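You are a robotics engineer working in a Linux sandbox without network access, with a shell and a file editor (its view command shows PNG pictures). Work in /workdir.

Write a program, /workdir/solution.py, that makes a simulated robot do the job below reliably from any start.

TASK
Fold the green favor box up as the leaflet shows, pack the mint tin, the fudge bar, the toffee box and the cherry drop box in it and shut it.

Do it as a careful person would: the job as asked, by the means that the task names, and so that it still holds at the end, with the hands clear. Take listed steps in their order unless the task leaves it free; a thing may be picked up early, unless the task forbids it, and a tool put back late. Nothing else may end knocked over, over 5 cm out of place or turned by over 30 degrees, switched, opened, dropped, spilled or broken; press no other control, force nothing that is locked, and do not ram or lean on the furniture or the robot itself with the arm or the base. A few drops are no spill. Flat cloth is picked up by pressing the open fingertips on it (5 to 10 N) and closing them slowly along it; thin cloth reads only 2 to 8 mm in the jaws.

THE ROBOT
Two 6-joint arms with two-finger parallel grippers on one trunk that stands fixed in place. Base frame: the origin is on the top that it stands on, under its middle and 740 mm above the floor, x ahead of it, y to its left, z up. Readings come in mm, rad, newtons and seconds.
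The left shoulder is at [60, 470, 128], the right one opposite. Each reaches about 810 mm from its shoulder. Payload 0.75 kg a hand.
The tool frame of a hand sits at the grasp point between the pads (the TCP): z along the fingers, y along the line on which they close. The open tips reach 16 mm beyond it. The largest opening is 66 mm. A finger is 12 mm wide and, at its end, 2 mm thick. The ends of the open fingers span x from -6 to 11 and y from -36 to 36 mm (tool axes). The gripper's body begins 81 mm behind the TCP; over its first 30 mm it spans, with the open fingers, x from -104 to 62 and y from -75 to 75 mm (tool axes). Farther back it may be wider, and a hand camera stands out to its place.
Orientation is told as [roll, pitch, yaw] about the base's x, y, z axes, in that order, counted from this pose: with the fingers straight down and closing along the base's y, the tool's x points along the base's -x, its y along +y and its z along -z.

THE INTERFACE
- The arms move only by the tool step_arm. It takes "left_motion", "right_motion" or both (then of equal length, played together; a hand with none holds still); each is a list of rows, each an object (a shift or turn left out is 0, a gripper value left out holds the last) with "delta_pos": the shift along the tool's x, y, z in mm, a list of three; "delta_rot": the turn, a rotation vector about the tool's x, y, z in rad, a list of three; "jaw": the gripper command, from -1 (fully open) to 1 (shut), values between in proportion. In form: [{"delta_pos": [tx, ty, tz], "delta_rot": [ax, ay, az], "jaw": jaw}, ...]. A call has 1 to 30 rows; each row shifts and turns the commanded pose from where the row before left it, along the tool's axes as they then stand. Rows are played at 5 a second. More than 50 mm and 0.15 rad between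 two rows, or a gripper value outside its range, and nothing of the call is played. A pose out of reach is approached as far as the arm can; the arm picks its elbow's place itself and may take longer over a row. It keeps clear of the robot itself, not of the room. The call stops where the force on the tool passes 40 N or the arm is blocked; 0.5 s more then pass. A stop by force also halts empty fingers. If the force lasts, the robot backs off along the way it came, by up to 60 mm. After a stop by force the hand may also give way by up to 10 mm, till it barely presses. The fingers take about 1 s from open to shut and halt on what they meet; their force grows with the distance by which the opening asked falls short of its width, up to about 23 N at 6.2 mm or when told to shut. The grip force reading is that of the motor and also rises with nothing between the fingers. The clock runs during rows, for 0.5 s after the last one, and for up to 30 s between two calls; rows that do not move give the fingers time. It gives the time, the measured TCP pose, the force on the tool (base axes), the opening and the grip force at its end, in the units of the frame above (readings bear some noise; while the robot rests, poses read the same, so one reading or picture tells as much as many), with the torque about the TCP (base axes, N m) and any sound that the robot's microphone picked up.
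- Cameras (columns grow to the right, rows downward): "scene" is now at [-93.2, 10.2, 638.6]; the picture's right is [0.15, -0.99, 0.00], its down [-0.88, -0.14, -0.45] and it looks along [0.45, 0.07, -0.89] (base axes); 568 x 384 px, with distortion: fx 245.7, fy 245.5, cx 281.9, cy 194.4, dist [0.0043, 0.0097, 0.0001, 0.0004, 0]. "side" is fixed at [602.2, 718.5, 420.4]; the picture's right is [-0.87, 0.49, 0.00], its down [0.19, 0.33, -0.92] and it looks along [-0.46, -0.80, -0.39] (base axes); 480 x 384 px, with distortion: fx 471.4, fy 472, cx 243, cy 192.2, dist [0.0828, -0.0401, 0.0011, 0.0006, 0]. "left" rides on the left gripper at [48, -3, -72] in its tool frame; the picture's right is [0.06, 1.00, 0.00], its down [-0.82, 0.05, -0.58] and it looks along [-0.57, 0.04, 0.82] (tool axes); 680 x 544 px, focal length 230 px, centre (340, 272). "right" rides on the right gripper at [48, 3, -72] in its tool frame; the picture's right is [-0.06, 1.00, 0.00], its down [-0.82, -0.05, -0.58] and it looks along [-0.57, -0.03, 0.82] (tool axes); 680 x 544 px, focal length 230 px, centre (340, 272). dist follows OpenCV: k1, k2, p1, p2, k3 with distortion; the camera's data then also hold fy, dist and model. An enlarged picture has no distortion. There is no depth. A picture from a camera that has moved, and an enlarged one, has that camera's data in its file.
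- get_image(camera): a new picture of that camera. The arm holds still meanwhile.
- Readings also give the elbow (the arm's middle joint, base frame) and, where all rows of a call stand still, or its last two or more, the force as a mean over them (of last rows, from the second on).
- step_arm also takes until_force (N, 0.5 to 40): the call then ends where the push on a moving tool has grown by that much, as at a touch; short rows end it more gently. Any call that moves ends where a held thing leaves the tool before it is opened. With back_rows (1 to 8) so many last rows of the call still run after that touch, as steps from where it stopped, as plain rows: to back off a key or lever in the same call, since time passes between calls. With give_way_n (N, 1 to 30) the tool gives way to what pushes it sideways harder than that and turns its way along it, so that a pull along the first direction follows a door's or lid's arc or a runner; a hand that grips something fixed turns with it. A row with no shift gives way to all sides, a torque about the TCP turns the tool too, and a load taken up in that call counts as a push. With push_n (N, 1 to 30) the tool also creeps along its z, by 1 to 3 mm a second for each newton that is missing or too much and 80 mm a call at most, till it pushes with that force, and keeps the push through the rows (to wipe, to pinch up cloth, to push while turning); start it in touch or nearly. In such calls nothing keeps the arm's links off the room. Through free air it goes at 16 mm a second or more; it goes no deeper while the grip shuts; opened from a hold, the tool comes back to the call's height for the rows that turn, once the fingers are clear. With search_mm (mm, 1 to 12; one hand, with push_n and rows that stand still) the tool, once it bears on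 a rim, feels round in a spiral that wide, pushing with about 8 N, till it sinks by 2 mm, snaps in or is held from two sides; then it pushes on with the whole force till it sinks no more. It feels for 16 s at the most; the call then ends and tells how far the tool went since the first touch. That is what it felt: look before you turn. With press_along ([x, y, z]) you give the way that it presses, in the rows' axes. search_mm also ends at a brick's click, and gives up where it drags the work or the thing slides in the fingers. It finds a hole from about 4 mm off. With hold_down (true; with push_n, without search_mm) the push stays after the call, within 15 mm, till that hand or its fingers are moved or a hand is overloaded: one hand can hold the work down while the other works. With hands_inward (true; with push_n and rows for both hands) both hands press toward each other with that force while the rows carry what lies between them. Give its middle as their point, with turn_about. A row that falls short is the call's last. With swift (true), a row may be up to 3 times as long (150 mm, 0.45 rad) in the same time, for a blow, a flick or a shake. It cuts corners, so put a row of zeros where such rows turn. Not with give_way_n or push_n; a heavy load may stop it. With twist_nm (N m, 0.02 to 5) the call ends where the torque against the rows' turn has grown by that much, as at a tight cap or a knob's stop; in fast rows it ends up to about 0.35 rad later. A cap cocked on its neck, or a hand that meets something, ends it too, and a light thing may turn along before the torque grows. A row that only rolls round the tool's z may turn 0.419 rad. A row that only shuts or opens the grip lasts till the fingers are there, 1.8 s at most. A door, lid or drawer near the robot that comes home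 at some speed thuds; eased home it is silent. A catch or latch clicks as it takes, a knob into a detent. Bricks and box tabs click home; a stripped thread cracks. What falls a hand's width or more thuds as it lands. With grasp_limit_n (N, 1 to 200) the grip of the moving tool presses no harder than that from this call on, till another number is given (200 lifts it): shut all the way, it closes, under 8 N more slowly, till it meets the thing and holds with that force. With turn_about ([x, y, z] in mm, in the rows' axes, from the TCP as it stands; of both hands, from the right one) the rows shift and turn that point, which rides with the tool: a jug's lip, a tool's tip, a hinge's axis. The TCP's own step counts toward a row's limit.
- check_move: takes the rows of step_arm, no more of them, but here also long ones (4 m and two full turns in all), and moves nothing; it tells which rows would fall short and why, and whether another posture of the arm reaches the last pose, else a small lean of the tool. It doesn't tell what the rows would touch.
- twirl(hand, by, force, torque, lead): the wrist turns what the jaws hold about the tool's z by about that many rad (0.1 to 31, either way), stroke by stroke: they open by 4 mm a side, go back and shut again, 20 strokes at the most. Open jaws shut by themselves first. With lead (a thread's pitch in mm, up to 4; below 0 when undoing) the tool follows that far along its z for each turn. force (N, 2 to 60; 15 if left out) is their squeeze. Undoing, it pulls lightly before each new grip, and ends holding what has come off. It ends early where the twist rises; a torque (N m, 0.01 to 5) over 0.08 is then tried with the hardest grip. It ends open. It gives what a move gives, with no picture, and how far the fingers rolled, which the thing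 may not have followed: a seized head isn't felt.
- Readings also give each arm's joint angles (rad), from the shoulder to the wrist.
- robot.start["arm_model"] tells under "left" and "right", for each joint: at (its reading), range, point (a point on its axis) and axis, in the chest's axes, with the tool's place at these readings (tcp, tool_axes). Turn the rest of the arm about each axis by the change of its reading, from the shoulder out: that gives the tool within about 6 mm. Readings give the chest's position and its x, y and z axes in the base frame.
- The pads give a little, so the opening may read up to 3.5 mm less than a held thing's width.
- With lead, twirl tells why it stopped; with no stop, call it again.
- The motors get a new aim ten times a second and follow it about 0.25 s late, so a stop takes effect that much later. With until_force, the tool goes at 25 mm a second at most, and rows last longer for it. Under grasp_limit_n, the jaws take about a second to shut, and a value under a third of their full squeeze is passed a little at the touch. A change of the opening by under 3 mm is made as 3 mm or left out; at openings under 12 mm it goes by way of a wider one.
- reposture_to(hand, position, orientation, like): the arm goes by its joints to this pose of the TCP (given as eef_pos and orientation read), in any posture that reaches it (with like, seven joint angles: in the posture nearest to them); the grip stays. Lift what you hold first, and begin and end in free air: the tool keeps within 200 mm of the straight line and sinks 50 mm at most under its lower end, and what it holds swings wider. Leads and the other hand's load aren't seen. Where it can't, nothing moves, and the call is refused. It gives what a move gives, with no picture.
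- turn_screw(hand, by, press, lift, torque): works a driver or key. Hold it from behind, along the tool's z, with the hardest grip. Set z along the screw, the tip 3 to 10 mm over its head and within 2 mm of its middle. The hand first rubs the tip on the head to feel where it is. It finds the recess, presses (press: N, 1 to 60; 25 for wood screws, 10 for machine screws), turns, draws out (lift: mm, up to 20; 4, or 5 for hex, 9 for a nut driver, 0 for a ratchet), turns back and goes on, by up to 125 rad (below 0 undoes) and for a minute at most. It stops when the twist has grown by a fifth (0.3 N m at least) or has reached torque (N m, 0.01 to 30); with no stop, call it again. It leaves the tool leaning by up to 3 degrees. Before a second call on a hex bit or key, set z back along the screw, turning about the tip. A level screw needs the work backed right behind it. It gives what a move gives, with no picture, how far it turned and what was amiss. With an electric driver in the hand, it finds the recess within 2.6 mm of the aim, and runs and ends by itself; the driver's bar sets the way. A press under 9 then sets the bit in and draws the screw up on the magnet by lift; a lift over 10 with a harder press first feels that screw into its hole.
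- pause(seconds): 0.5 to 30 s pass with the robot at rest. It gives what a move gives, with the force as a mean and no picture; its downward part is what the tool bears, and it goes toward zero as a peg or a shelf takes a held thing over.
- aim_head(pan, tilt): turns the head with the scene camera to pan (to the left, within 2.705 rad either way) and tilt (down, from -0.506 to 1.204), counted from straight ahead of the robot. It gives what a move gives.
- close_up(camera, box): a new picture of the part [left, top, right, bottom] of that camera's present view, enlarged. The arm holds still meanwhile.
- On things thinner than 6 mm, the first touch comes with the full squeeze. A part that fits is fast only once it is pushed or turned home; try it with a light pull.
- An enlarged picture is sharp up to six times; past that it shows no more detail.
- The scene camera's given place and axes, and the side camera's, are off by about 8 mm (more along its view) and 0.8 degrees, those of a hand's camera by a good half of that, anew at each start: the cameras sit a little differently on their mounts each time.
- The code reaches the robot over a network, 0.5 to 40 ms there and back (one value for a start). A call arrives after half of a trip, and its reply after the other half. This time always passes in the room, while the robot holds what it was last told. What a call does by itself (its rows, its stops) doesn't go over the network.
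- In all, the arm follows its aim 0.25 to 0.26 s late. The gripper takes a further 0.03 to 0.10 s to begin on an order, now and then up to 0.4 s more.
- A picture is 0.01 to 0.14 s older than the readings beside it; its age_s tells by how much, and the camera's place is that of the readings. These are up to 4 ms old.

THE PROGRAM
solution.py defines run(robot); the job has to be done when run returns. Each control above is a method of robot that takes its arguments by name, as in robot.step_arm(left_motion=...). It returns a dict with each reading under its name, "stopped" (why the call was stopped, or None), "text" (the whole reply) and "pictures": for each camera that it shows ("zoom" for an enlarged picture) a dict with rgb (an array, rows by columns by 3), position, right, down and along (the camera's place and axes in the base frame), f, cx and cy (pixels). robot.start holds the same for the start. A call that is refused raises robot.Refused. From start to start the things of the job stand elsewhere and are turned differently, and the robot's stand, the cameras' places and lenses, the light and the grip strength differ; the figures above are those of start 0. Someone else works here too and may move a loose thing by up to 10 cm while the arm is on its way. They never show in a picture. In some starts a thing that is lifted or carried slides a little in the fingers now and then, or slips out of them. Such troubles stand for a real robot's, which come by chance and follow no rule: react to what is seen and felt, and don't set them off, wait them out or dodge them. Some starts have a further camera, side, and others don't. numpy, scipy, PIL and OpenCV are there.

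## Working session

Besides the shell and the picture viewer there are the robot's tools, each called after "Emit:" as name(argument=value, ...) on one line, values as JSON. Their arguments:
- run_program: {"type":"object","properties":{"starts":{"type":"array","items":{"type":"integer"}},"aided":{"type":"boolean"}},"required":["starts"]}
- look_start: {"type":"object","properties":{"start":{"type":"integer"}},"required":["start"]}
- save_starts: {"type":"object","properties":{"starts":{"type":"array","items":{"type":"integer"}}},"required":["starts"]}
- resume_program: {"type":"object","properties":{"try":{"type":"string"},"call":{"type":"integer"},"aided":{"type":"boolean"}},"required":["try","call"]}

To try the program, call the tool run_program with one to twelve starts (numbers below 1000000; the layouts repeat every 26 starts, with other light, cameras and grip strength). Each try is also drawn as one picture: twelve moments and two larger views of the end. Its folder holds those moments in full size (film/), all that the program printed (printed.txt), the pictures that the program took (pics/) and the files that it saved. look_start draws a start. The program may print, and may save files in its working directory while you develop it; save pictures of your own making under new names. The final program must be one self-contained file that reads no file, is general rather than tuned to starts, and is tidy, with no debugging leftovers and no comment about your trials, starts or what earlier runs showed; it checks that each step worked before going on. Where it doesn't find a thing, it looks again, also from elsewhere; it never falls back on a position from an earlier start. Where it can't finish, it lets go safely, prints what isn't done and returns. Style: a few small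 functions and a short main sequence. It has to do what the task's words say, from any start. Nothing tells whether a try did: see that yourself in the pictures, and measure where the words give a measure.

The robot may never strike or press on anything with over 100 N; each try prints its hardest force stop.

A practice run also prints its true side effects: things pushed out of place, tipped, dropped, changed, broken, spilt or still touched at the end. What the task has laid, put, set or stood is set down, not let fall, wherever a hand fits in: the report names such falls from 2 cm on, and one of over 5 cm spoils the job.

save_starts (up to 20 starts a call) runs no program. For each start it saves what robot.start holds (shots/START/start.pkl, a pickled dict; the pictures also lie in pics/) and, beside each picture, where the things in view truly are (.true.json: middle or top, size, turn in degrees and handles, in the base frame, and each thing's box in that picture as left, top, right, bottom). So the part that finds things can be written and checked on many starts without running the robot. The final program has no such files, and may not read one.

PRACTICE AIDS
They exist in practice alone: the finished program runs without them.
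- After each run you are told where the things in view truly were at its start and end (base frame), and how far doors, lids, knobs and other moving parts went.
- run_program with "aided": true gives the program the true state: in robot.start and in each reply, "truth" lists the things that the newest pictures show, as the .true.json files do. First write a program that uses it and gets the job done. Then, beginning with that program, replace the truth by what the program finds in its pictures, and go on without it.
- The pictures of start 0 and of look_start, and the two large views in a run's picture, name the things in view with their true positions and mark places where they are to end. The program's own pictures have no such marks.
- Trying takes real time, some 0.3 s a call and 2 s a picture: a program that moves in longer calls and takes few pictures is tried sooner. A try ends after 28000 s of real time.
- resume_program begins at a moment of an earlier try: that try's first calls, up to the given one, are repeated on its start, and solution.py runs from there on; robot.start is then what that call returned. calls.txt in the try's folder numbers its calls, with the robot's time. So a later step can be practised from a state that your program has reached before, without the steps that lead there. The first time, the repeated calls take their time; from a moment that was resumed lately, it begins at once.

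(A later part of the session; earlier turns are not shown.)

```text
truly, parts that move: green favor box right front ear turns from 90 (shut) to 0 (open) degrees: -0 at the start, -0 to -0 on the way, -0 at the end; green favor box front wall turns from 90 (shut) to 0 (open) degrees: 0 at the start, 0 to 0 on the way, 0 at the end; green favor box right outer wall turns from 90 (shut) to 0 (open) degrees: -0 at the start, -0 to -0 on the way, -0 at the end; green favor box right wall top turns from 90 (shut) to 0 (open) degrees: 0 at the start, 0 to 0 on the way, 0 at the end; green favor box right inner wall turns from 90 (shut) to 0 (open) degrees: 0 at the start, 0 to 0 on the way, 0 at the end; green favor box left front ear turns from 90 (shut) to 0 (open) degrees: -0 at the start, -0 to -0 on the way, -0 at the end; green favor box left wall top turns from 90 (shut) to 0 (open) degrees: 0 at the start, 0 to 0 on the way, 0 at the end; green favor box left outer wall turns from 90 (shut) to 0 (open) degrees: -0 at the start, -0 to -0 on the way, -0 at the end
Trouble: the flat box is not in sight
Trouble: the flat box is not in sight
Stopped: no success in 2 tries. Not done: find the box; make room on the table; lay the box to the edge; fold the front wall; turn the box round; fold the back wall; fold the ears; fold the side walls; lock the tabs; pack the mint tin; pack the fudge bar; pack the toffee box; pack the cherry drop box; shut the lid

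start 82: the program ran to its end; ended at 801 s after 517 calls; force stops 0; side effects: none; picture: runs/080_start82/film.png
truly, at the start (base frame, mm): green favor box middle [177.0, -7.0, 2.0], turned 73.0 degrees; mint tin middle [242.0, -267.0, 9.0], turned 24.0 degrees; green favor box inside top [173.0, -6.0, 3.0], turned 73.0 degrees; fudge bar middle [23.0, -182.0, 9.0], turned -178.0 degrees; toffee box middle [217.0, 301.0, 9.0], turned 11.0 degrees; cherry drop box middle [103.0, 346.0, 9.0], turned 11.0 degrees; green favor box front wall middle [254.0, -30.0, 2.0], turned to 0.0 degrees (shut 90.0, open 0.0); green favor box left front ear middle [220.0, -138.0, 2.0], turned to -0.0 degrees (shut 90.0, open 0.0); green favor box right front ear middle [285.0, 79.0, 2.0], turned to -0.0 degrees (shut 90.0, open 0.0); green favor box left outer wall middle [142.0, -122.0, 2.0], turned to -0.0 degrees (shut 90.0, open 0.0); green favor box right outer wall middle [211.0, 108.0, 2.0], turned to -0.0 degrees (shut 90.0, open 0.0); green favor box left wall top middle [134.0, -150.0, 2.0], turned to 0.0 degrees (shut 90.0, open 0.0); green favor box right wall top middle [220.0, 137.0, 2.0], turned to 0.0 degrees (shut 90.0, open 0.0); green favor box right inner wall middle [228.0, 165.0, 2.0], turned to 0.0 degrees (shut 90.0, open 0.0); green favor box left inner wall middle [126.0, -178.0, 2.0], turned to 0.0 degrees (shut 90.0, open 0.0); green favor box back wall middle [100.0, 16.0, 2.0], turned to -0.0 degrees (shut 90.0, open 0.0)
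truly, at the end (base frame, mm): green favor box middle [244.0, -4.0, 2.0], turned -95.0 degrees; mint tin middle [272.0, -52.0, 12.0], turned 86.0 degrees; green favor box inside top [248.0, -4.0, 3.0], turned -95.0 degrees; fudge bar middle [281.0, 29.0, 12.0], turned 85.0 degrees; toffee box middle [238.0, 40.0, 12.0], turned 85.0 degrees; cherry drop box middle [228.0, -42.0, 12.0], turned 86.0 degrees; green favor box left wall top middle [251.0, 86.0, 55.0], turned to 87.9 degrees (shut 90.0, open 0.0); green favor box right wall top middle [236.0, -94.0, 55.0], turned to 88.9 degrees (shut 90.0, open 0.0); green favor box left outer wall middle [251.0, 89.0, 28.0], turned to 89.5 degrees (shut 90.0, open 0.0); green favor box right back ear middle [266.0, -96.0, 26.0], turned to 89.5 degrees (shut 90.0, open 0.0); green favor box left back ear middle [280.0, 84.0, 26.0], turned to 89.5 degrees (shut 90.0, open 0.0); green favor box right outer wall middle [236.0, -97.0, 28.0], turned to 89.5 degrees (shut 90.0, open 0.0); green favor box left inner wall middle [250.0, 82.0, 29.0], turned to 91.3 degrees (shut 90.0, open 0.0); green favor box left lid wing middle [250.0, 78.0, 33.0], turned to 88.8 degrees (shut 90.0, open 0.0); green favor box left front ear middle [220.0, 88.0, 27.0], turned to 89.5 degrees (shut 90.0, open 0.0); green favor box right inner wall middle [237.0, -90.0, 29.0], turned to 90.4 degrees (shut 90.0, open 0.0)
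truly, parts that move: green favor box front wall turns from 90 (shut) to 0 (open) degrees: 0 at the start, 0 to 152 on the way, 89 at the end; green favor box left front ear turns from 90 (shut) to 0 (open) degrees: -0 at the start, -48.8 to 152.2 on the way, 89.5 at the end; green favor box right front ear turns from 90 (shut) to 0 (open) degrees: -0 at the start, -48.8 to 153.6 on the way, 89.5 at the end; green favor box left outer wall turns from 90 (shut) to 0 (open) degrees: -0 at the start, -0 to 90.5 on the way, 89.5 at the end; green favor box right outer wall turns from 90 (shut) to 0 (open) degrees: -0 at the start, -0 to 90.5 on the way, 89.5 at the end; green favor box left wall top turns from 90 (shut) to 0 (open) degrees: 0 at the start, 0 to 99.1 on the way, 87.9 at the end; green favor box right wall top turns from 90 (shut) to 0 (open) degrees: 0 at the start, 0 to 99.3 on the way, 88.9 at the end; green favor box right inner wall turns from 90 (shut) to 0 (open) degrees: 0 at the start, 0 to 109.9 on the way, 90.4 at the end
Trouble: the cherry drop box had to be drawn clear first
The box is folded, packed and shut.

start 83: the program ran to its end; ended at 748 s after 490 calls; force stops 0; side effects: none; picture: runs/080_start83/film.png
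truly, at the start (base frame, mm): green favor box middle [274.0, 98.0, 2.0], turned 115.0 degrees; mint tin middle [182.0, -308.0, 9.0], turned 54.0 degrees; green favor box inside top [271.0, 96.0, 3.0], turned 115.0 degrees; fudge bar middle [301.0, -346.0, 9.0], turned -158.0 degrees; toffee box middle [295.0, 372.0, 9.0], turned -5.0 degrees; cherry drop box middle [77.0, 316.0, 9.0], turned 61.0 degrees; green favor box left inner wall middle [351.0, -64.0, 2.0], turned to 0.0 degrees (shut 90.0, open 0.0); green favor box left wall top middle [338.0, -37.0, 2.0], turned to 0.0 degrees (shut 90.0, open 0.0); green favor box left outer wall middle [326.0, -10.0, 2.0], turned to -0.0 degrees (shut 90.0, open 0.0); green favor box left front ear middle [394.0, 30.0, 2.0], turned to -0.0 degrees (shut 90.0, open 0.0); green favor box left back ear middle [251.0, -38.0, 2.0], turned to 0.0 degrees (shut 90.0, open 0.0); green favor box right front ear middle [297.0, 235.0, 2.0], turned to -0.0 degrees (shut 90.0, open 0.0); green favor box front wall middle [347.0, 133.0, 2.0], turned to 0.0 degrees (shut 90.0, open 0.0); green favor box left lid wing middle [173.0, -62.0, 2.0], turned to 0.0 degrees (shut 90.0, open 0.0); green favor box back wall middle [201.0, 64.0, 2.0], turned to -0.0 degrees (shut 90.0, open 0.0); green favor box right outer wall middle [223.0, 207.0, 2.0], turned to -0.0 degrees (shut 90.0, open 0.0)
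truly, at the end (base frame, mm): green favor box middle [245.0, 0.0, 2.0], turned -95.0 degrees; mint tin middle [273.0, -47.0, 12.0], turned 85.0 degrees; green favor box inside top [249.0, -1.0, 3.0], turned -95.0 degrees; fudge bar middle [283.0, 33.0, 12.0], turned -95.0 degrees; toffee box middle [240.0, 43.0, 12.0], turned -95.0 degrees; cherry drop box middle [231.0, -37.0, 12.0], turned 85.0 degrees; green favor box left wall top middle [253.0, 89.0, 55.0], turned to 89.4 degrees (shut 90.0, open 0.0); green favor box right wall top middle [237.0, -90.0, 55.0], turned to 89.8 degrees (shut 90.0, open 0.0); green favor box left outer wall middle [253.0, 93.0, 28.0], turned to 89.5 degrees (shut 90.0, open 0.0); green favor box right back ear middle [267.0, -93.0, 26.0], turned to 89.5 degrees (shut 90.0, open 0.0); green favor box right outer wall middle [237.0, -94.0, 28.0], turned to 89.5 degrees (shut 90.0, open 0.0); green favor box left back ear middle [282.0, 87.0, 26.0], turned to 89.5 degrees (shut 90.0, open 0.0); green favor box left inner wall middle [252.0, 86.0, 29.0], turned to 89.8 degrees (shut 90.0, open 0.0); green favor box left lid wing middle [252.0, 82.0, 34.0], turned to 88.7 degrees (shut 90.0, open 0.0); green favor box left front ear middle [222.0, 92.0, 27.0], turned to 89.5 degrees (shut 90.0, open 0.0); green favor box right lid wing middle [237.0, -83.0, 34.0], turned to 88.7 degrees (shut 90.0, open 0.0)
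truly, parts that move: green favor box left inner wall turns from 90 (shut) to 0 (open) degrees: 0 at the start, 0 to 100.4 on the way, 89.8 at the end; green favor box left wall top turns from 90 (shut) to 0 (open) degrees: 0 at the start, 0 to 99.1 on the way, 89.4 at the end; green favor box left outer wall turns from 90 (shut) to 0 (open) degrees: -0 at the start, -0 to 90.5 on the way, 89.5 at the end; green favor box left front ear turns from 90 (shut) to 0 (open) degrees: -0 at the start, -14 to 149.6 on the way, 89.5 at the end; green favor box left back ear turns from 90 (shut) to 0 (open) degrees: 0 at the start, -41.1 to 152.6 on the way, 89.5 at the end; green favor box right front ear turns from 90 (shut) to 0 (open) degrees: -0 at the start, -14 to 151.5 on the way, 89.5 at the end; green favor box front wall turns from 90 (shut) to 0 (open) degrees: 0 at the start, 0 to 141.4 on the way, 89 at the end; green favor box left lid wing turns from 90 (shut) to 0 (open) degrees: 0 at the start, 0 to 111.3 on the way, 88.7 at the end
Trouble: the cherry drop box had to be drawn clear first
The box is folded, packed and shut.

start 84: the program ran to its end; ended at 870 s after 613 calls; force stops 0; side effects: none; picture: runs/080_start84/film.png
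truly, at the start (base frame, mm): green favor box middle [222.0, -74.0, 2.0], turned 74.0 degrees; mint tin middle [228.0, -429.0, 9.0], turned 20.0 degrees; green favor box inside top [218.0, -73.0, 3.0], turned 74.0 degrees; fudge bar middle [77.0, -267.0, 9.0], turned -157.0 degrees; toffee box middle [188.0, 369.0, 9.0], turned -25.0 degrees; cherry drop box middle [167.0, 226.0, 9.0], turned -78.0 degrees; green favor box right front ear middle [329.0, 13.0, 2.0], turned to -0.0 degrees (shut 90.0, open 0.0); green favor box right outer wall middle [255.0, 41.0, 2.0], turned to -0.0 degrees (shut 90.0, open 0.0); green favor box left front ear middle [267.0, -205.0, 2.0], turned to -0.0 degrees (shut 90.0, open 0.0); green favor box right wall top middle [263.0, 70.0, 2.0], turned to 0.0 degrees (shut 90.0, open 0.0); green favor box right inner wall middle [271.0, 98.0, 2.0], turned to 0.0 degrees (shut 90.0, open 0.0); green favor box front wall middle [299.0, -96.0, 2.0], turned to 0.0 degrees (shut 90.0, open 0.0); green favor box left outer wall middle [189.0, -190.0, 2.0], turned to -0.0 degrees (shut 90.0, open 0.0); green favor box right back ear middle [177.0, 56.0, 2.0], turned to 0.0 degrees (shut 90.0, open 0.0); green favor box left wall top middle [181.0, -219.0, 2.0], turned to 0.0 degrees (shut 90.0, open 0.0); green favor box left inner wall middle [173.0, -247.0, 2.0], turned to 0.0 degrees (shut 90.0, open 0.0)
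truly, at the end (base frame, mm): green favor box middle [238.0, 3.0, 2.0], turned -94.0 degrees; mint tin middle [266.0, -43.0, 12.0], turned 86.0 degrees; green favor box inside top [242.0, 3.0, 3.0], turned -94.0 degrees; fudge bar middle [275.0, 40.0, 12.0], turned -94.0 degrees; toffee box middle [232.0, 44.0, 12.0], turned -94.0 degrees; cherry drop box middle [223.0, -34.0, 12.0], turned -94.0 degrees; green favor box left wall top middle [244.0, 93.0, 55.0], turned to 89.3 degrees (shut 90.0, open 0.0); green favor box right wall top middle [231.0, -87.0, 55.0], turned to 89.0 degrees (shut 90.0, open 0.0); green favor box left outer wall middle [245.0, 96.0, 28.0], turned to 89.5 degrees (shut 90.0, open 0.0); green favor box left back ear middle [274.0, 91.0, 26.0], turned to 89.5 degrees (shut 90.0, open 0.0); green favor box left inner wall middle [244.0, 89.0, 29.0], turned to 90.0 degrees (shut 90.0, open 0.0); green favor box left lid wing middle [244.0, 85.0, 33.0], turned to 88.8 degrees (shut 90.0, open 0.0); green favor box right back ear middle [261.0, -89.0, 26.0], turned to 89.5 degrees (shut 90.0, open 0.0); green favor box left front ear middle [213.0, 95.0, 27.0], turned to 89.5 degrees (shut 90.0, open 0.0); green favor box right outer wall middle [231.0, -90.0, 28.0], turned to 89.5 degrees (shut 90.0, open 0.0); green favor box right inner wall middle [231.0, -83.0, 29.0], turned to 90.3 degrees (shut 90.0, open 0.0)
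truly, parts that move: green favor box right front ear turns from 90 (shut) to 0 (open) degrees: -0 at the start, -31.4 to 152.4 on the way, 89.5 at the end; green favor box right outer wall turns from 90 (shut) to 0 (open) degrees: -0 at the start, -0 to 90.5 on the way, 89.5 at the end; green favor box left front ear turns from 90 (shut) to 0 (open) degrees: -0 at the start, -31.4 to 154.1 on the way, 89.5 at the end; green favor box right wall top turns from 90 (shut) to 0 (open) degrees: 0 at the start, 0 to 98.4 on the way, 89 at the end; green favor box right inner wall turns from 90 (shut) to 0 (open) degrees: 0 at the start, 0 to 109.8 on the way, 90.3 at the end; green favor box front wall turns from 90 (shut) to 0 (open) degrees: 0 at the start, 0 to 147.6 on the way, 89 at the end; green favor box left outer wall turns from 90 (shut) to 0 (open) degrees: -0 at the start, -0 to 90.5 on the way, 89.5 at the end; green favor box right back ear turns from 90 (shut) to 0 (open) degrees: 0 at the start, -70.9 to 153.3 on the way, 89.5 at the end
Trouble: the toffee box had to be drawn clear first
Trouble: the mint tin had to be drawn clear first
The box is folded, packed and shut.

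start 85: the program ran to its end; ended at 805 s after 555 calls; force stops 0; side effects: none; picture: runs/080_start85/film.png
truly, at the start (base frame, mm): green favor box middle [220.0, -121.0, 2.0], turned 85.0 degrees; mint tin middle [80.0, -299.0, 9.0], turned 0.0 degrees; green favor box inside top [216.0, -121.0, 3.0], turned 85.0 degrees; fudge bar middle [235.0, -371.0, 9.0], turned -94.0 degrees; toffee box middle [225.0, 150.0, 9.0], turned 79.0 degrees; cherry drop box middle [113.0, 320.0, 9.0], turned 68.0 degrees; green favor box right front ear middle [308.0, -15.0, 2.0], turned to -0.0 degrees (shut 90.0, open 0.0); green favor box right inner wall middle [235.0, 57.0, 2.0], turned to 0.0 degrees (shut 90.0, open 0.0); green favor box right wall top middle [233.0, 28.0, 2.0], turned to 0.0 degrees (shut 90.0, open 0.0); green favor box right outer wall middle [230.0, -2.0, 2.0], turned to -0.0 degrees (shut 90.0, open 0.0); green favor box front wall middle [300.0, -128.0, 2.0], turned to 0.0 degrees (shut 90.0, open 0.0); green favor box right back ear middle [151.0, -2.0, 2.0], turned to 0.0 degrees (shut 90.0, open 0.0); green favor box back wall middle [139.0, -114.0, 2.0], turned to -0.0 degrees (shut 90.0, open 0.0); green favor box left front ear middle [289.0, -241.0, 2.0], turned to -0.0 degrees (shut 90.0, open 0.0); green favor box left inner wall middle [205.0, -300.0, 2.0], turned to 0.0 degrees (shut 90.0, open 0.0); green favor box left wall top middle [207.0, -271.0, 2.0], turned to 0.0 degrees (shut 90.0, open 0.0)
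truly, at the end (base frame, mm): green favor box middle [244.0, 7.0, 2.0], turned -93.0 degrees; mint tin middle [273.0, -41.0, 12.0], turned -93.0 degrees; green favor box inside top [248.0, 7.0, 3.0], turned -93.0 degrees; fudge bar middle [280.0, 41.0, 12.0], turned -93.0 degrees; toffee box middle [237.0, 46.0, 12.0], turned 87.0 degrees; cherry drop box middle [230.0, -32.0, 12.0], turned 88.0 degrees; green favor box left wall top middle [248.0, 97.0, 55.0], turned to 88.6 degrees (shut 90.0, open 0.0); green favor box right wall top middle [239.0, -83.0, 55.0], turned to 89.0 degrees (shut 90.0, open 0.0); green favor box left outer wall middle [249.0, 100.0, 28.0], turned to 89.5 degrees (shut 90.0, open 0.0); green favor box left back ear middle [278.0, 95.0, 26.0], turned to 89.5 degrees (shut 90.0, open 0.0); green favor box left inner wall middle [248.0, 93.0, 29.0], turned to 90.7 degrees (shut 90.0, open 0.0); green favor box left lid wing middle [248.0, 89.0, 34.0], turned to 88.7 degrees (shut 90.0, open 0.0); green favor box left front ear middle [218.0, 99.0, 27.0], turned to 89.5 degrees (shut 90.0, open 0.0); green favor box right back ear middle [269.0, -85.0, 26.0], turned to 89.5 degrees (shut 90.0, open 0.0); green favor box right outer wall middle [239.0, -86.0, 28.0], turned to 89.5 degrees (shut 90.0, open 0.0); green favor box right inner wall middle [239.0, -79.0, 29.0], turned to 90.3 degrees (shut 90.0, open 0.0)
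truly, parts that move: green favor box right front ear turns from 90 (shut) to 0 (open) degrees: -0 at the start, -37.4 to 157.3 on the way, 89.5 at the end; green favor box right inner wall turns from 90 (shut) to 0 (open) degrees: 0 at the start, 0 to 101.3 on the way, 90.3 at the end; green favor box right wall top turns from 90 (shut) to 0 (open) degrees: 0 at the start, 0 to 98.4 on the way, 89 at the end; green favor box right outer wall turns from 90 (shut) to 0 (open) degrees: -0 at the start, -0 to 90.5 on the way, 89.5 at the end; green favor box front wall turns from 90 (shut) to 0 (open) degrees: 0 at the start, 0 to 149 on the way, 89 at the end; green favor box right back ear turns from 90 (shut) to 0 (open) degrees: 0 at the start, -68.1 to 154.5 on the way, 89.5 at the end; green favor box back wall turns from 90 (shut) to 0 (open) degrees: -0 at the start, -0 to 157.7 on the way, 91.4 at the end; green favor box left front ear turns from 90 (shut) to 0 (open) degrees: -0 at the start, -37.4 to 154.2 on the way, 89.5 at the end
Trouble: the mint tin had to be drawn clear first
Trouble: the cherry drop box had to be drawn clear first
The box is folded, packed and shut.

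start 86: the program ran to its end; ended at 787 s after 527 calls; force stops 0; side effects: none; picture: runs/080_start86/film.png
truly, at the start (base frame, mm): green favor box middle [201.0, 6.0, 2.0], turned 121.0 degrees; mint tin middle [87.0, -304.0, 9.0], turned 114.0 degrees; green favor box inside top [197.0, 4.0, 3.0], turned 121.0 degrees; fudge bar middle [207.0, -343.0, 9.0], turned -148.0 degrees; toffee box middle [214.0, 378.0, 9.0], turned -158.0 degrees; cherry drop box middle [81.0, 330.0, 9.0], turned -154.0 degrees; green favor box left outer wall middle [262.0, -98.0, 2.0], turned to -0.0 degrees (shut 90.0, open 0.0); green favor box left wall top middle [277.0, -123.0, 2.0], turned to 0.0 degrees (shut 90.0, open 0.0); green favor box left inner wall middle [292.0, -149.0, 2.0], turned to 0.0 degrees (shut 90.0, open 0.0); green favor box left back ear middle [190.0, -132.0, 2.0], turned to 0.0 degrees (shut 90.0, open 0.0); green favor box left front ear middle [326.0, -52.0, 2.0], turned to -0.0 degrees (shut 90.0, open 0.0); green favor box back wall middle [131.0, -35.0, 2.0], turned to -0.0 degrees (shut 90.0, open 0.0); green favor box front wall middle [270.0, 47.0, 2.0], turned to 0.0 degrees (shut 90.0, open 0.0); green favor box left lid wing middle [114.0, -163.0, 2.0], turned to 0.0 degrees (shut 90.0, open 0.0); green favor box right front ear middle [211.0, 144.0, 2.0], turned to -0.0 degrees (shut 90.0, open 0.0); green favor box lid middle [63.0, -76.0, 2.0], turned to -0.0 degrees (shut 90.0, open 0.0)
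truly, at the end (base frame, mm): green favor box middle [242.0, 1.0, 2.0], turned -94.0 degrees; mint tin middle [270.0, -45.0, 12.0], turned 86.0 degrees; green favor box inside top [246.0, 1.0, 3.0], turned -94.0 degrees; fudge bar middle [279.0, 35.0, 12.0], turned -94.0 degrees; toffee box middle [234.0, 42.0, 12.0], turned 86.0 degrees; cherry drop box middle [227.0, -36.0, 12.0], turned -94.0 degrees; green favor box left wall top middle [249.0, 91.0, 55.0], turned to 89.9 degrees (shut 90.0, open 0.0); green favor box left outer wall middle [249.0, 94.0, 28.0], turned to 89.5 degrees (shut 90.0, open 0.0); green favor box right wall top middle [235.0, -89.0, 55.0], turned to 87.1 degrees (shut 90.0, open 0.0); green favor box left back ear middle [278.0, 89.0, 26.0], turned to 89.5 degrees (shut 90.0, open 0.0); green favor box left inner wall middle [248.0, 87.0, 29.0], turned to 89.3 degrees (shut 90.0, open 0.0); green favor box left lid wing middle [248.0, 83.0, 33.0], turned to 88.8 degrees (shut 90.0, open 0.0); green favor box left front ear middle [218.0, 93.0, 27.0], turned to 89.5 degrees (shut 90.0, open 0.0); green favor box right back ear middle [265.0, -91.0, 26.0], turned to 89.5 degrees (shut 90.0, open 0.0); green favor box right outer wall middle [235.0, -92.0, 28.0], turned to 89.5 degrees (shut 90.0, open 0.0); green favor box right inner wall middle [236.0, -85.0, 29.0], turned to 92.1 degrees (shut 90.0, open 0.0)
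truly, parts that move: green favor box left outer wall turns from 90 (shut) to 0 (open) degrees: -0 at the start, -0 to 90.5 on the way, 89.5 at the end; green favor box left wall top turns from 90 (shut) to 0 (open) degrees: 0 at the start, 0 to 99.3 on the way, 89.9 at the end; green favor box left inner wall turns from 90 (shut) to 0 (open) degrees: 0 at the start, 0 to 110.2 on the way, 89.3 at the end; green favor box left back ear turns from 90 (shut) to 0 (open) degrees: 0 at the start, -40.7 to 150.9 on the way, 89.5 at the end; green favor box left front ear turns from 90 (shut) to 0 (open) degrees: -0 at the start, -44.7 to 156.5 on the way, 89.5 at the end; green favor box back wall turns from 90 (shut) to 0 (open) degrees: -0 at the start, -0.4 to 159.3 on the way, 91.4 at the end; green favor box front wall turns from 90 (shut) to 0 (open) degrees: 0 at the start, 0 to 150.9 on the way, 89 at the end; green favor box left lid wing turns from 90 (shut) to 0 (open) degrees: 0 at the start, -2.2 to 110.7 on the way, 88.8 at the end
Trouble: the toffee box is not where it was
Trouble: the mint tin had to be drawn clear first
Trouble: the cherry drop box had to be drawn clear first
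The box is folded, packed and shut.

start 87: the program ran to its end; ended at 811 s after 549 calls; force stops 0; side effects: none; picture: runs/080_start87/film.png
truly, at the start (base frame, mm): green favor box middle [269.0, 13.0, 2.0], turned 121.0 degrees; mint tin middle [238.0, -232.0, 9.0], turned 65.0 degrees; green favor box inside top [266.0, 11.0, 3.0], turned 121.0 degrees; fudge bar middle [90.0, -223.0, 9.0], turned -95.0 degrees; toffee box middle [221.0, 365.0, 9.0], turned 8.0 degrees; cherry drop box middle [71.0, 149.0, 9.0], turned -143.0 degrees; green favor box left inner wall middle [360.0, -141.0, 2.0], turned to 0.0 degrees (shut 90.0, open 0.0); green favor box left wall top middle [346.0, -116.0, 2.0], turned to 0.0 degrees (shut 90.0, open 0.0); green favor box left outer wall middle [330.0, -91.0, 2.0], turned to -0.0 degrees (shut 90.0, open 0.0); green favor box left front ear middle [395.0, -44.0, 2.0], turned to -0.0 degrees (shut 90.0, open 0.0); green favor box left back ear middle [259.0, -125.0, 2.0], turned to 0.0 degrees (shut 90.0, open 0.0); green favor box right front ear middle [279.0, 151.0, 2.0], turned to -0.0 degrees (shut 90.0, open 0.0); green favor box left lid wing middle [183.0, -156.0, 2.0], turned to 0.0 degrees (shut 90.0, open 0.0); green favor box right outer wall middle [208.0, 116.0, 2.0], turned to -0.0 degrees (shut 90.0, open 0.0); green favor box right wall top middle [193.0, 142.0, 2.0], turned to 0.0 degrees (shut 90.0, open 0.0); green favor box right inner wall middle [178.0, 167.0, 2.0], turned to 0.0 degrees (shut 90.0, open 0.0)
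truly, at the end (base frame, mm): green favor box middle [252.0, -5.0, 2.0], turned -94.0 degrees; mint tin middle [281.0, -51.0, 12.0], turned 86.0 degrees; green favor box inside top [256.0, -5.0, 3.0], turned -94.0 degrees; fudge bar middle [288.0, 28.0, 12.0], turned -93.0 degrees; toffee box middle [246.0, 37.0, 12.0], turned 87.0 degrees; cherry drop box middle [240.0, -42.0, 12.0], turned -92.0 degrees; green favor box right wall top middle [247.0, -95.0, 55.0], turned to 89.8 degrees (shut 90.0, open 0.0); green favor box left wall top middle [258.0, 85.0, 55.0], turned to 89.0 degrees (shut 90.0, open 0.0); green favor box right back ear middle [276.0, -96.0, 26.0], turned to 89.5 degrees (shut 90.0, open 0.0); green favor box left outer wall middle [258.0, 89.0, 28.0], turned to 89.5 degrees (shut 90.0, open 0.0); green favor box right outer wall middle [246.0, -98.0, 28.0], turned to 89.5 degrees (shut 90.0, open 0.0); green favor box left back ear middle [287.0, 83.0, 26.0], turned to 89.5 degrees (shut 90.0, open 0.0); green favor box right inner wall middle [247.0, -91.0, 29.0], turned to 89.4 degrees (shut 90.0, open 0.0); green favor box left inner wall middle [257.0, 82.0, 29.0], turned to 90.2 degrees (shut 90.0, open 0.0); green favor box right lid wing middle [247.0, -87.0, 33.0], turned to 88.8 degrees (shut 90.0, open 0.0); green favor box left lid wing middle [257.0, 78.0, 33.0], turned to 88.8 degrees (shut 90.0, open 0.0)
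truly, parts that move: green favor box left inner wall turns from 90 (shut) to 0 (open) degrees: 0 at the start, 0 to 110.1 on the way, 90.2 at the end; green favor box left wall top turns from 90 (shut) to 0 (open) degrees: 0 at the start, 0 to 99.1 on the way, 89 at the end; green favor box left outer wall turns from 90 (shut) to 0 (open) degrees: -0 at the start, -0 to 90.5 on the way, 89.5 at the end; green favor box left front ear turns from 90 (shut) to 0 (open) degrees: -0 at the start, -20.8 to 153.1 on the way, 89.5 at the end; green favor box left back ear turns from 90 (shut) to 0 (open) degrees: 0 at the start, -40.2 to 148.9 on the way, 89.5 at the end; green favor box right front ear turns from 90 (shut) to 0 (open) degrees: -0 at the start, -20.8 to 151.5 on the way, 89.5 at the end; green favor box left lid wing turns from 90 (shut) to 0 (open) degrees: 0 at the start, 0 to 110.8 on the way, 88.8 at the end; green favor box right outer wall turns from 90 (shut) to 0 (open) degrees: -0 at the start, -0 to 90.5 on the way, 89.5 at the end
The box is folded, packed and shut.

start 88: the program ran to its end; ended at 789 s after 529 calls; force stops 0; side effects: none; picture: runs/080_start88/film.png
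truly, at the start (base frame, mm): green favor box middle [243.0, -31.0, 2.0], turned 58.0 degrees; mint tin middle [171.0, -289.0, 9.0], turned -143.0 degrees; green favor box inside top [240.0, -29.0, 3.0], turned 58.0 degrees; fudge bar middle [345.0, -277.0, 9.0], turned 113.0 degrees; toffee box middle [321.0, 225.0, 9.0], turned 58.0 degrees; cherry drop box middle [86.0, 277.0, 9.0], turned 73.0 degrees; green favor box right wall top middle [323.0, 96.0, 2.0], turned to 0.0 degrees (shut 90.0, open 0.0); green favor box right outer wall middle [307.0, 71.0, 2.0], turned to -0.0 degrees (shut 90.0, open 0.0); green favor box right inner wall middle [339.0, 121.0, 2.0], turned to 0.0 degrees (shut 90.0, open 0.0); green favor box right front ear middle [370.0, 23.0, 2.0], turned to -0.0 degrees (shut 90.0, open 0.0); green favor box right back ear middle [237.0, 107.0, 2.0], turned to 0.0 degrees (shut 90.0, open 0.0); green favor box front wall middle [311.0, -74.0, 2.0], turned to 0.0 degrees (shut 90.0, open 0.0); green favor box left front ear middle [249.0, -169.0, 2.0], turned to -0.0 degrees (shut 90.0, open 0.0); green favor box back wall middle [175.0, 12.0, 2.0], turned to -0.0 degrees (shut 90.0, open 0.0); green favor box right lid wing middle [161.0, 140.0, 2.0], turned to 0.0 degrees (shut 90.0, open 0.0); green favor box left outer wall middle [179.0, -132.0, 2.0], turned to -0.0 degrees (shut 90.0, open 0.0)
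truly, at the end (base frame, mm): green favor box middle [241.0, -2.0, 2.0], turned -93.0 degrees; mint tin middle [271.0, -46.0, 12.0], turned -93.0 degrees; green favor box inside top [245.0, -2.0, 3.0], turned -93.0 degrees; fudge bar middle [278.0, 34.0, 12.0], turned 87.0 degrees; toffee box middle [234.0, 39.0, 12.0], turned 87.0 degrees; cherry drop box middle [227.0, -40.0, 12.0], turned 87.0 degrees; green favor box right wall top middle [236.0, -92.0, 55.0], turned to 88.2 degrees (shut 90.0, open 0.0); green favor box left wall top middle [246.0, 88.0, 55.0], turned to 89.1 degrees (shut 90.0, open 0.0); green favor box right back ear middle [266.0, -94.0, 26.0], turned to 89.5 degrees (shut 90.0, open 0.0); green favor box right outer wall middle [236.0, -95.0, 28.0], turned to 89.5 degrees (shut 90.0, open 0.0); green favor box left outer wall middle [246.0, 91.0, 28.0], turned to 89.5 degrees (shut 90.0, open 0.0); green favor box left back ear middle [276.0, 86.0, 26.0], turned to 89.5 degrees (shut 90.0, open 0.0); green favor box right inner wall middle [236.0, -88.0, 29.0], turned to 91.0 degrees (shut 90.0, open 0.0); green favor box right lid wing middle [237.0, -84.0, 33.0], turned to 88.8 degrees (shut 90.0, open 0.0); green favor box left inner wall middle [246.0, 84.0, 29.0], turned to 90.2 degrees (shut 90.0, open 0.0); green favor box left lid wing middle [245.0, 80.0, 33.0], turned to 88.8 degrees (shut 90.0, open 0.0)
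truly, parts that move: green favor box right wall top turns from 90 (shut) to 0 (open) degrees: 0 at the start, 0 to 98.9 on the way, 88.2 at the end; green favor box right outer wall turns from 90 (shut) to 0 (open) degrees: -0 at the start, -0 to 90.5 on the way, 89.5 at the end; green favor box right inner wall turns from 90 (shut) to 0 (open) degrees: 0 at the start, 0 to 109.7 on the way, 91 at the end; green favor box right front ear turns from 90 (shut) to 0 (open) degrees: -0 at the start, -29.5 to 154.9 on the way, 89.5 at the end; green favor box right back ear turns from 90 (shut) to 0 (open) degrees: 0 at the start, -69.5 to 153.2 on the way, 89.5 at the end; green favor box front wall turns from 90 (shut) to 0 (open) degrees: 0 at the start, 0 to 147.2 on the way, 89.1 at the end; green favor box left front ear turns from 90 (shut) to 0 (open) degrees: -0 at the start, -29.5 to 152.6 on the way, 89.5 at the end; green favor box back wall turns from 90 (shut) to 0 (open) degrees: -0 at the start, -0 to 158.2 on the way, 91.3 at the end
The box is folded, packed and shut.

start 89: the program ran to its end; ended at 830 s after 530 calls; force stops 0; side effects: none; picture: runs/080_start89/film.png
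truly, at the start (base frame, mm): green favor box middle [264.0, -20.0, 2.0], turned 66.0 degrees; mint tin middle [285.0, -310.0, 9.0], turned -92.0 degrees; green favor box inside top [260.0, -18.0, 3.0], turned 66.0 degrees; fudge bar middle [313.0, -438.0, 9.0], turned -135.0 degrees; toffee box middle [54.0, 249.0, 9.0], turned -58.0 degrees; cherry drop box middle [202.0, 362.0, 9.0], turned -98.0 degrees; green favor box right wall top middle [325.0, 117.0, 2.0], turned to 0.0 degrees (shut 90.0, open 0.0); green favor box right inner wall middle [336.0, 144.0, 2.0], turned to 0.0 degrees (shut 90.0, open 0.0); green favor box right outer wall middle [312.0, 90.0, 2.0], turned to -0.0 degrees (shut 90.0, open 0.0); green favor box right front ear middle [382.0, 52.0, 2.0], turned to -0.0 degrees (shut 90.0, open 0.0); green favor box right back ear middle [237.0, 116.0, 2.0], turned to 0.0 degrees (shut 90.0, open 0.0); green favor box left front ear middle [290.0, -156.0, 2.0], turned to -0.0 degrees (shut 90.0, open 0.0); green favor box front wall middle [337.0, -53.0, 2.0], turned to 0.0 degrees (shut 90.0, open 0.0); green favor box right lid wing middle [158.0, 138.0, 2.0], turned to 0.0 degrees (shut 90.0, open 0.0); green favor box back wall middle [190.0, 13.0, 2.0], turned to -0.0 degrees (shut 90.0, open 0.0); green favor box left outer wall middle [215.0, -130.0, 2.0], turned to -0.0 degrees (shut 90.0, open 0.0)
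truly, at the end (base frame, mm): green favor box middle [241.0, 2.0, 2.0], turned -93.0 degrees; mint tin middle [270.0, -45.0, 12.0], turned -93.0 degrees; green favor box inside top [245.0, 1.0, 3.0], turned -93.0 degrees; fudge bar middle [278.0, 38.0, 12.0], turned -94.0 degrees; toffee box middle [234.0, 44.0, 12.0], turned -94.0 degrees; cherry drop box middle [227.0, -40.0, 12.0], turned -92.0 degrees; green favor box left wall top middle [247.0, 92.0, 55.0], turned to 90.2 degrees (shut 90.0, open 0.0); green favor box right wall top middle [236.0, -88.0, 55.0], turned to 88.3 degrees (shut 90.0, open 0.0); green favor box left outer wall middle [247.0, 95.0, 28.0], turned to 89.5 degrees (shut 90.0, open 0.0); green favor box left back ear middle [277.0, 90.0, 26.0], turned to 89.5 degrees (shut 90.0, open 0.0); green favor box right back ear middle [266.0, -90.0, 26.0], turned to 89.5 degrees (shut 90.0, open 0.0); green favor box left inner wall middle [246.0, 88.0, 29.0], turned to 89.1 degrees (shut 90.0, open 0.0); green favor box left lid wing middle [246.0, 84.0, 34.0], turned to 88.7 degrees (shut 90.0, open 0.0); green favor box right outer wall middle [236.0, -92.0, 28.0], turned to 89.5 degrees (shut 90.0, open 0.0); green favor box left front ear middle [216.0, 93.0, 27.0], turned to 89.5 degrees (shut 90.0, open 0.0); green favor box right inner wall middle [236.0, -85.0, 29.0], turned to 90.9 degrees (shut 90.0, open 0.0)
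truly, parts that move: green favor box right wall top turns from 90 (shut) to 0 (open) degrees: 0 at the start, 0 to 99.2 on the way, 88.3 at the end; green favor box right inner wall turns from 90 (shut) to 0 (open) degrees: 0 at the start, 0 to 108.7 on the way, 90.9 at the end; green favor box right outer wall turns from 90 (shut) to 0 (open) degrees: -0 at the start, -0 to 90.5 on the way, 89.5 at the end; green favor box right front ear turns from 90 (shut) to 0 (open) degrees: -0 at the start, -63.5 to 154.8 on the way, 89.5 at the end; green favor box right back ear turns from 90 (shut) to 0 (open) degrees: 0 at the start, -74.1 to 153.2 on the way, 89.5 at the end; green favor box left front ear turns from 90 (shut) to 0 (open) degrees: -0 at the start, -63.5 to 152.8 on the way, 89.5 at the end; green favor box front wall turns from 90 (shut) to 0 (open) degrees: 0 at the start, 0 to 156.3 on the way, 89.1 at the end; green favor box right lid wing turns from 90 (shut) to 0 (open) degrees: 0 at the start, -2.5 to 109.2 on the way, 88.7 at the end
Trouble: the cherry drop box had to be drawn clear first
The box is folded, packed and shut.

start 90: the program ran to its end; ended at 768 s after 509 calls; force stops 0; side effects: none; picture: runs/080_start90/film.png
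truly, at the start (base frame, mm): green favor box middle [173.0, -8.0, 2.0], turned 87.0 degrees; mint tin middle [201.0, -425.0, 9.0], turned 142.0 degrees; green favor box inside top [169.0, -8.0, 3.0], turned 87.0 degrees; fudge bar middle [297.0, -240.0, 9.0], turned 105.0 degrees; toffee box middle [62.0, 280.0, 9.0], turned 73.0 degrees; cherry drop box middle [237.0, 323.0, 9.0], turned -154.0 degrees; green favor box right front ear middle [258.0, 101.0, 2.0], turned to -0.0 degrees (shut 90.0, open 0.0); green favor box front wall middle [253.0, -12.0, 2.0], turned to 0.0 degrees (shut 90.0, open 0.0); green favor box left front ear middle [247.0, -125.0, 2.0], turned to -0.0 degrees (shut 90.0, open 0.0); green favor box right outer wall middle [179.0, 112.0, 2.0], turned to -0.0 degrees (shut 90.0, open 0.0); green favor box right wall top middle [180.0, 141.0, 2.0], turned to 0.0 degrees (shut 90.0, open 0.0); green favor box right inner wall middle [182.0, 171.0, 2.0], turned to 0.0 degrees (shut 90.0, open 0.0); green favor box left inner wall middle [165.0, -187.0, 2.0], turned to 0.0 degrees (shut 90.0, open 0.0); green favor box left wall top middle [166.0, -158.0, 2.0], turned to 0.0 degrees (shut 90.0, open 0.0); green favor box left outer wall middle [167.0, -128.0, 2.0], turned to -0.0 degrees (shut 90.0, open 0.0); green favor box right back ear middle [100.0, 109.0, 2.0], turned to 0.0 degrees (shut 90.0, open 0.0)
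truly, at the end (base frame, mm): green favor box middle [234.0, -1.0, 2.0], turned -95.0 degrees; mint tin middle [262.0, -47.0, 12.0], turned -95.0 degrees; green favor box inside top [238.0, -1.0, 3.0], turned -95.0 degrees; fudge bar middle [272.0, 34.0, 12.0], turned 85.0 degrees; toffee box middle [229.0, 40.0, 12.0], turned 85.0 degrees; cherry drop box middle [220.0, -39.0, 12.0], turned -95.0 degrees; green favor box left wall top middle [241.0, 89.0, 55.0], turned to 90.0 degrees (shut 90.0, open 0.0); green favor box right wall top middle [227.0, -91.0, 55.0], turned to 89.8 degrees (shut 90.0, open 0.0); green favor box left outer wall middle [242.0, 92.0, 28.0], turned to 89.5 degrees (shut 90.0, open 0.0); green favor box right back ear middle [256.0, -93.0, 26.0], turned to 89.5 degrees (shut 90.0, open 0.0); green favor box left back ear middle [271.0, 87.0, 26.0], turned to 89.5 degrees (shut 90.0, open 0.0); green favor box right outer wall middle [226.0, -94.0, 28.0], turned to 89.5 degrees (shut 90.0, open 0.0); green favor box left inner wall middle [241.0, 85.0, 29.0], turned to 89.2 degrees (shut 90.0, open 0.0); green favor box left lid wing middle [241.0, 81.0, 33.0], turned to 88.8 degrees (shut 90.0, open 0.0); green favor box left front ear middle [211.0, 92.0, 27.0], turned to 89.5 degrees (shut 90.0, open 0.0); green favor box right inner wall middle [227.0, -87.0, 29.0], turned to 89.4 degrees (shut 90.0, open 0.0)
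truly, parts that move: green favor box right front ear turns from 90 (shut) to 0 (open) degrees: -0 at the start, -37.4 to 154.2 on the way, 89.5 at the end; green favor box front wall turns from 90 (shut) to 0 (open) degrees: 0 at the start, 0 to 149 on the way, 89 at the end; green favor box left front ear turns from 90 (shut) to 0 (open) degrees: -0 at the start, -37.4 to 154.4 on the way, 89.5 at the end; green favor box right outer wall turns from 90 (shut) to 0 (open) degrees: -0 at the start, -0 to 90.5 on the way, 89.5 at the end; green favor box right wall top turns from 90 (shut) to 0 (open) degrees: 0 at the start, 0 to 99 on the way, 89.8 at the end; green favor box right inner wall turns from 90 (shut) to 0 (open) degrees: 0 at the start, 0 to 100.3 on the way, 89.4 at the end; green favor box left inner wall turns from 90 (shut) to 0 (open) degrees: 0 at the start, 0 to 109.6 on the way, 89.2 at the end; green favor box left wall top turns from 90 (shut) to 0 (open) degrees: 0 at the start, 0 to 99.2 on the way, 90 at the end
Trouble: the mint tin had to be drawn clear first
The box is folded, packed and shut.
```

```bash
cd /workdir && cat dev/p4_cal.py; ls runs/080_start79/pics; python3 - <<'E'
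import cv2,glob,numpy as np
rows=[]
for s in (79,81):
    fs=sorted(glob.glob(f'runs/080_start{s}/pics/*.png')); print(fs)
    fs=[f for f in fs if 'scene' in f or 'zoom' in f][:3]
    rows.append(np.hstack([cv2.resize(cv2.imread(f),(568,384)) for f in fs]))
cv2.imwrite('tmp/v.png',np.vstack(rows))
E
```

```text
# ---------------------------------------------------------------- getting ready

def stance(arm, tip, out=0, ahead=0, roll=0):
    """A pose of the fingertips. Upright, the fingers point down and close along x, with the camera on the
    arm's own side. The hand is rolled about the fingers, then leant out to that side and ahead to +x."""
    upright = pose(axes=np.c_[arm.side * Y, arm.side * X, -Z])
    return pose(tip) @ turn(Y, ahead) @ turn(X, -arm.side * out) @ turn(Z, arm.side * roll) @ upright


def place_blank(rig):
    view = rig.scene_view()
    match, place = find_blank(view)
    if match < 0.6:
        raise Failed('the flat box is not in sight')
    rig.belief.reset('box', [20, 20, 0.01, 0.01, 0.01, 5], [place[0], place[1], 0, 0, 0, place[2]])
    view.fit_box((6, 4, 3, 2))


def calibrate(rig):
    """Learns where the fingertips and the cameras truly are, from views of the flat blank."""
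    rig.belief.forget()
    rig.call('aim_head', pan=0, tilt=1.1)
    rig.scene = rig.scene_view().picture
    stances = (((250, 190, 150), 20, 0, 20), ((300, 170, 110), 30, 25, 60), ((290, 130, 70), 10, 10, 95),
               ((230, 150, 70), 50, 0, 0), ((200, 150, 90), 25, -15, -70), ((230, 130, 110), 20, 0, 0))
    for k, ((x, y, z), *lean) in enumerate(stances):
        rig.move({arm: [stance(arm, (x, arm.side * y, z), *lean)] for arm in rig.arms}, gap=rig.both(OPEN))
        if k == 0:
            place_blank(rig)
        for arm in rig.arms:
            view = rig.hand_view(arm)
            if k == 0:
                view.search_fingers()
            fingers = rig.belief.fit(view.finger_edges, (5, 3, 2))
            blank = view.fit_box((40, 30, 20, 12, 8, 5, 3, 2) if k < 3 else (12, 6, 3, 2))
            arm.calibrated = fingers > 0.52 and blank > 0.35
            log('cal', k, arm.hand, round(fingers, 2), round(blank, 2), rig.belief[arm.hand + ' tip'])
    rig.scene_view(apply(rig.belief.box(), EDGE_POINT)).fit_box((8, 4, 2))
    view = rig.scene_view()
    rig.edge = find_edge(view, (380, 0), 0, (180, 420))[0]
    rig.ends = [find_edge(view, (rig.edge - 60, 660 * side), 90 * side, (124, 50))[1] for side in (-1, 1)]
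    log('scene', rig.belief['box'], 'edge', rig.edge, np.array(rig.ends))


def is_calibrated(rig):
    return all(arm.calibrated for arm in rig.arms)
000_left.json
000_left.png
000_right.json
000_right.png
000_scene.json
000_scene.png
000_side.json
000_side.png
002_scene.json
002_scene.png
004_scene.json
004_scene.png
012_scene.json
012_scene.png
014_scene.json
014_scene.png
['runs/080_start79/pics/000_left.png', 'runs/080_start79/pics/000_right.png', 'runs/080_start79/pics/000_scene.png', 'runs/080_start79/pics/000_side.png', 'runs/080_start79/pics/002_scene.png', 'runs/080_start79/pics/004_scene.png', 'runs/080_start79/pics/012_scene.png', 'runs/080_start79/pics/014_scene.png']
['runs/080_start81/pics/000_left.png', 'runs/080_start81/pics/000_right.png', 'runs/080_start81/pics/000_scene.png', 'runs/080_start81/pics/000_side.png', 'runs/080_start81/pics/002_scene.png', 'runs/080_start81/pics/004_scene.png', 'runs/080_start81/pics/012_scene.png', 'runs/080_start81/pics/014_scene.png']
```

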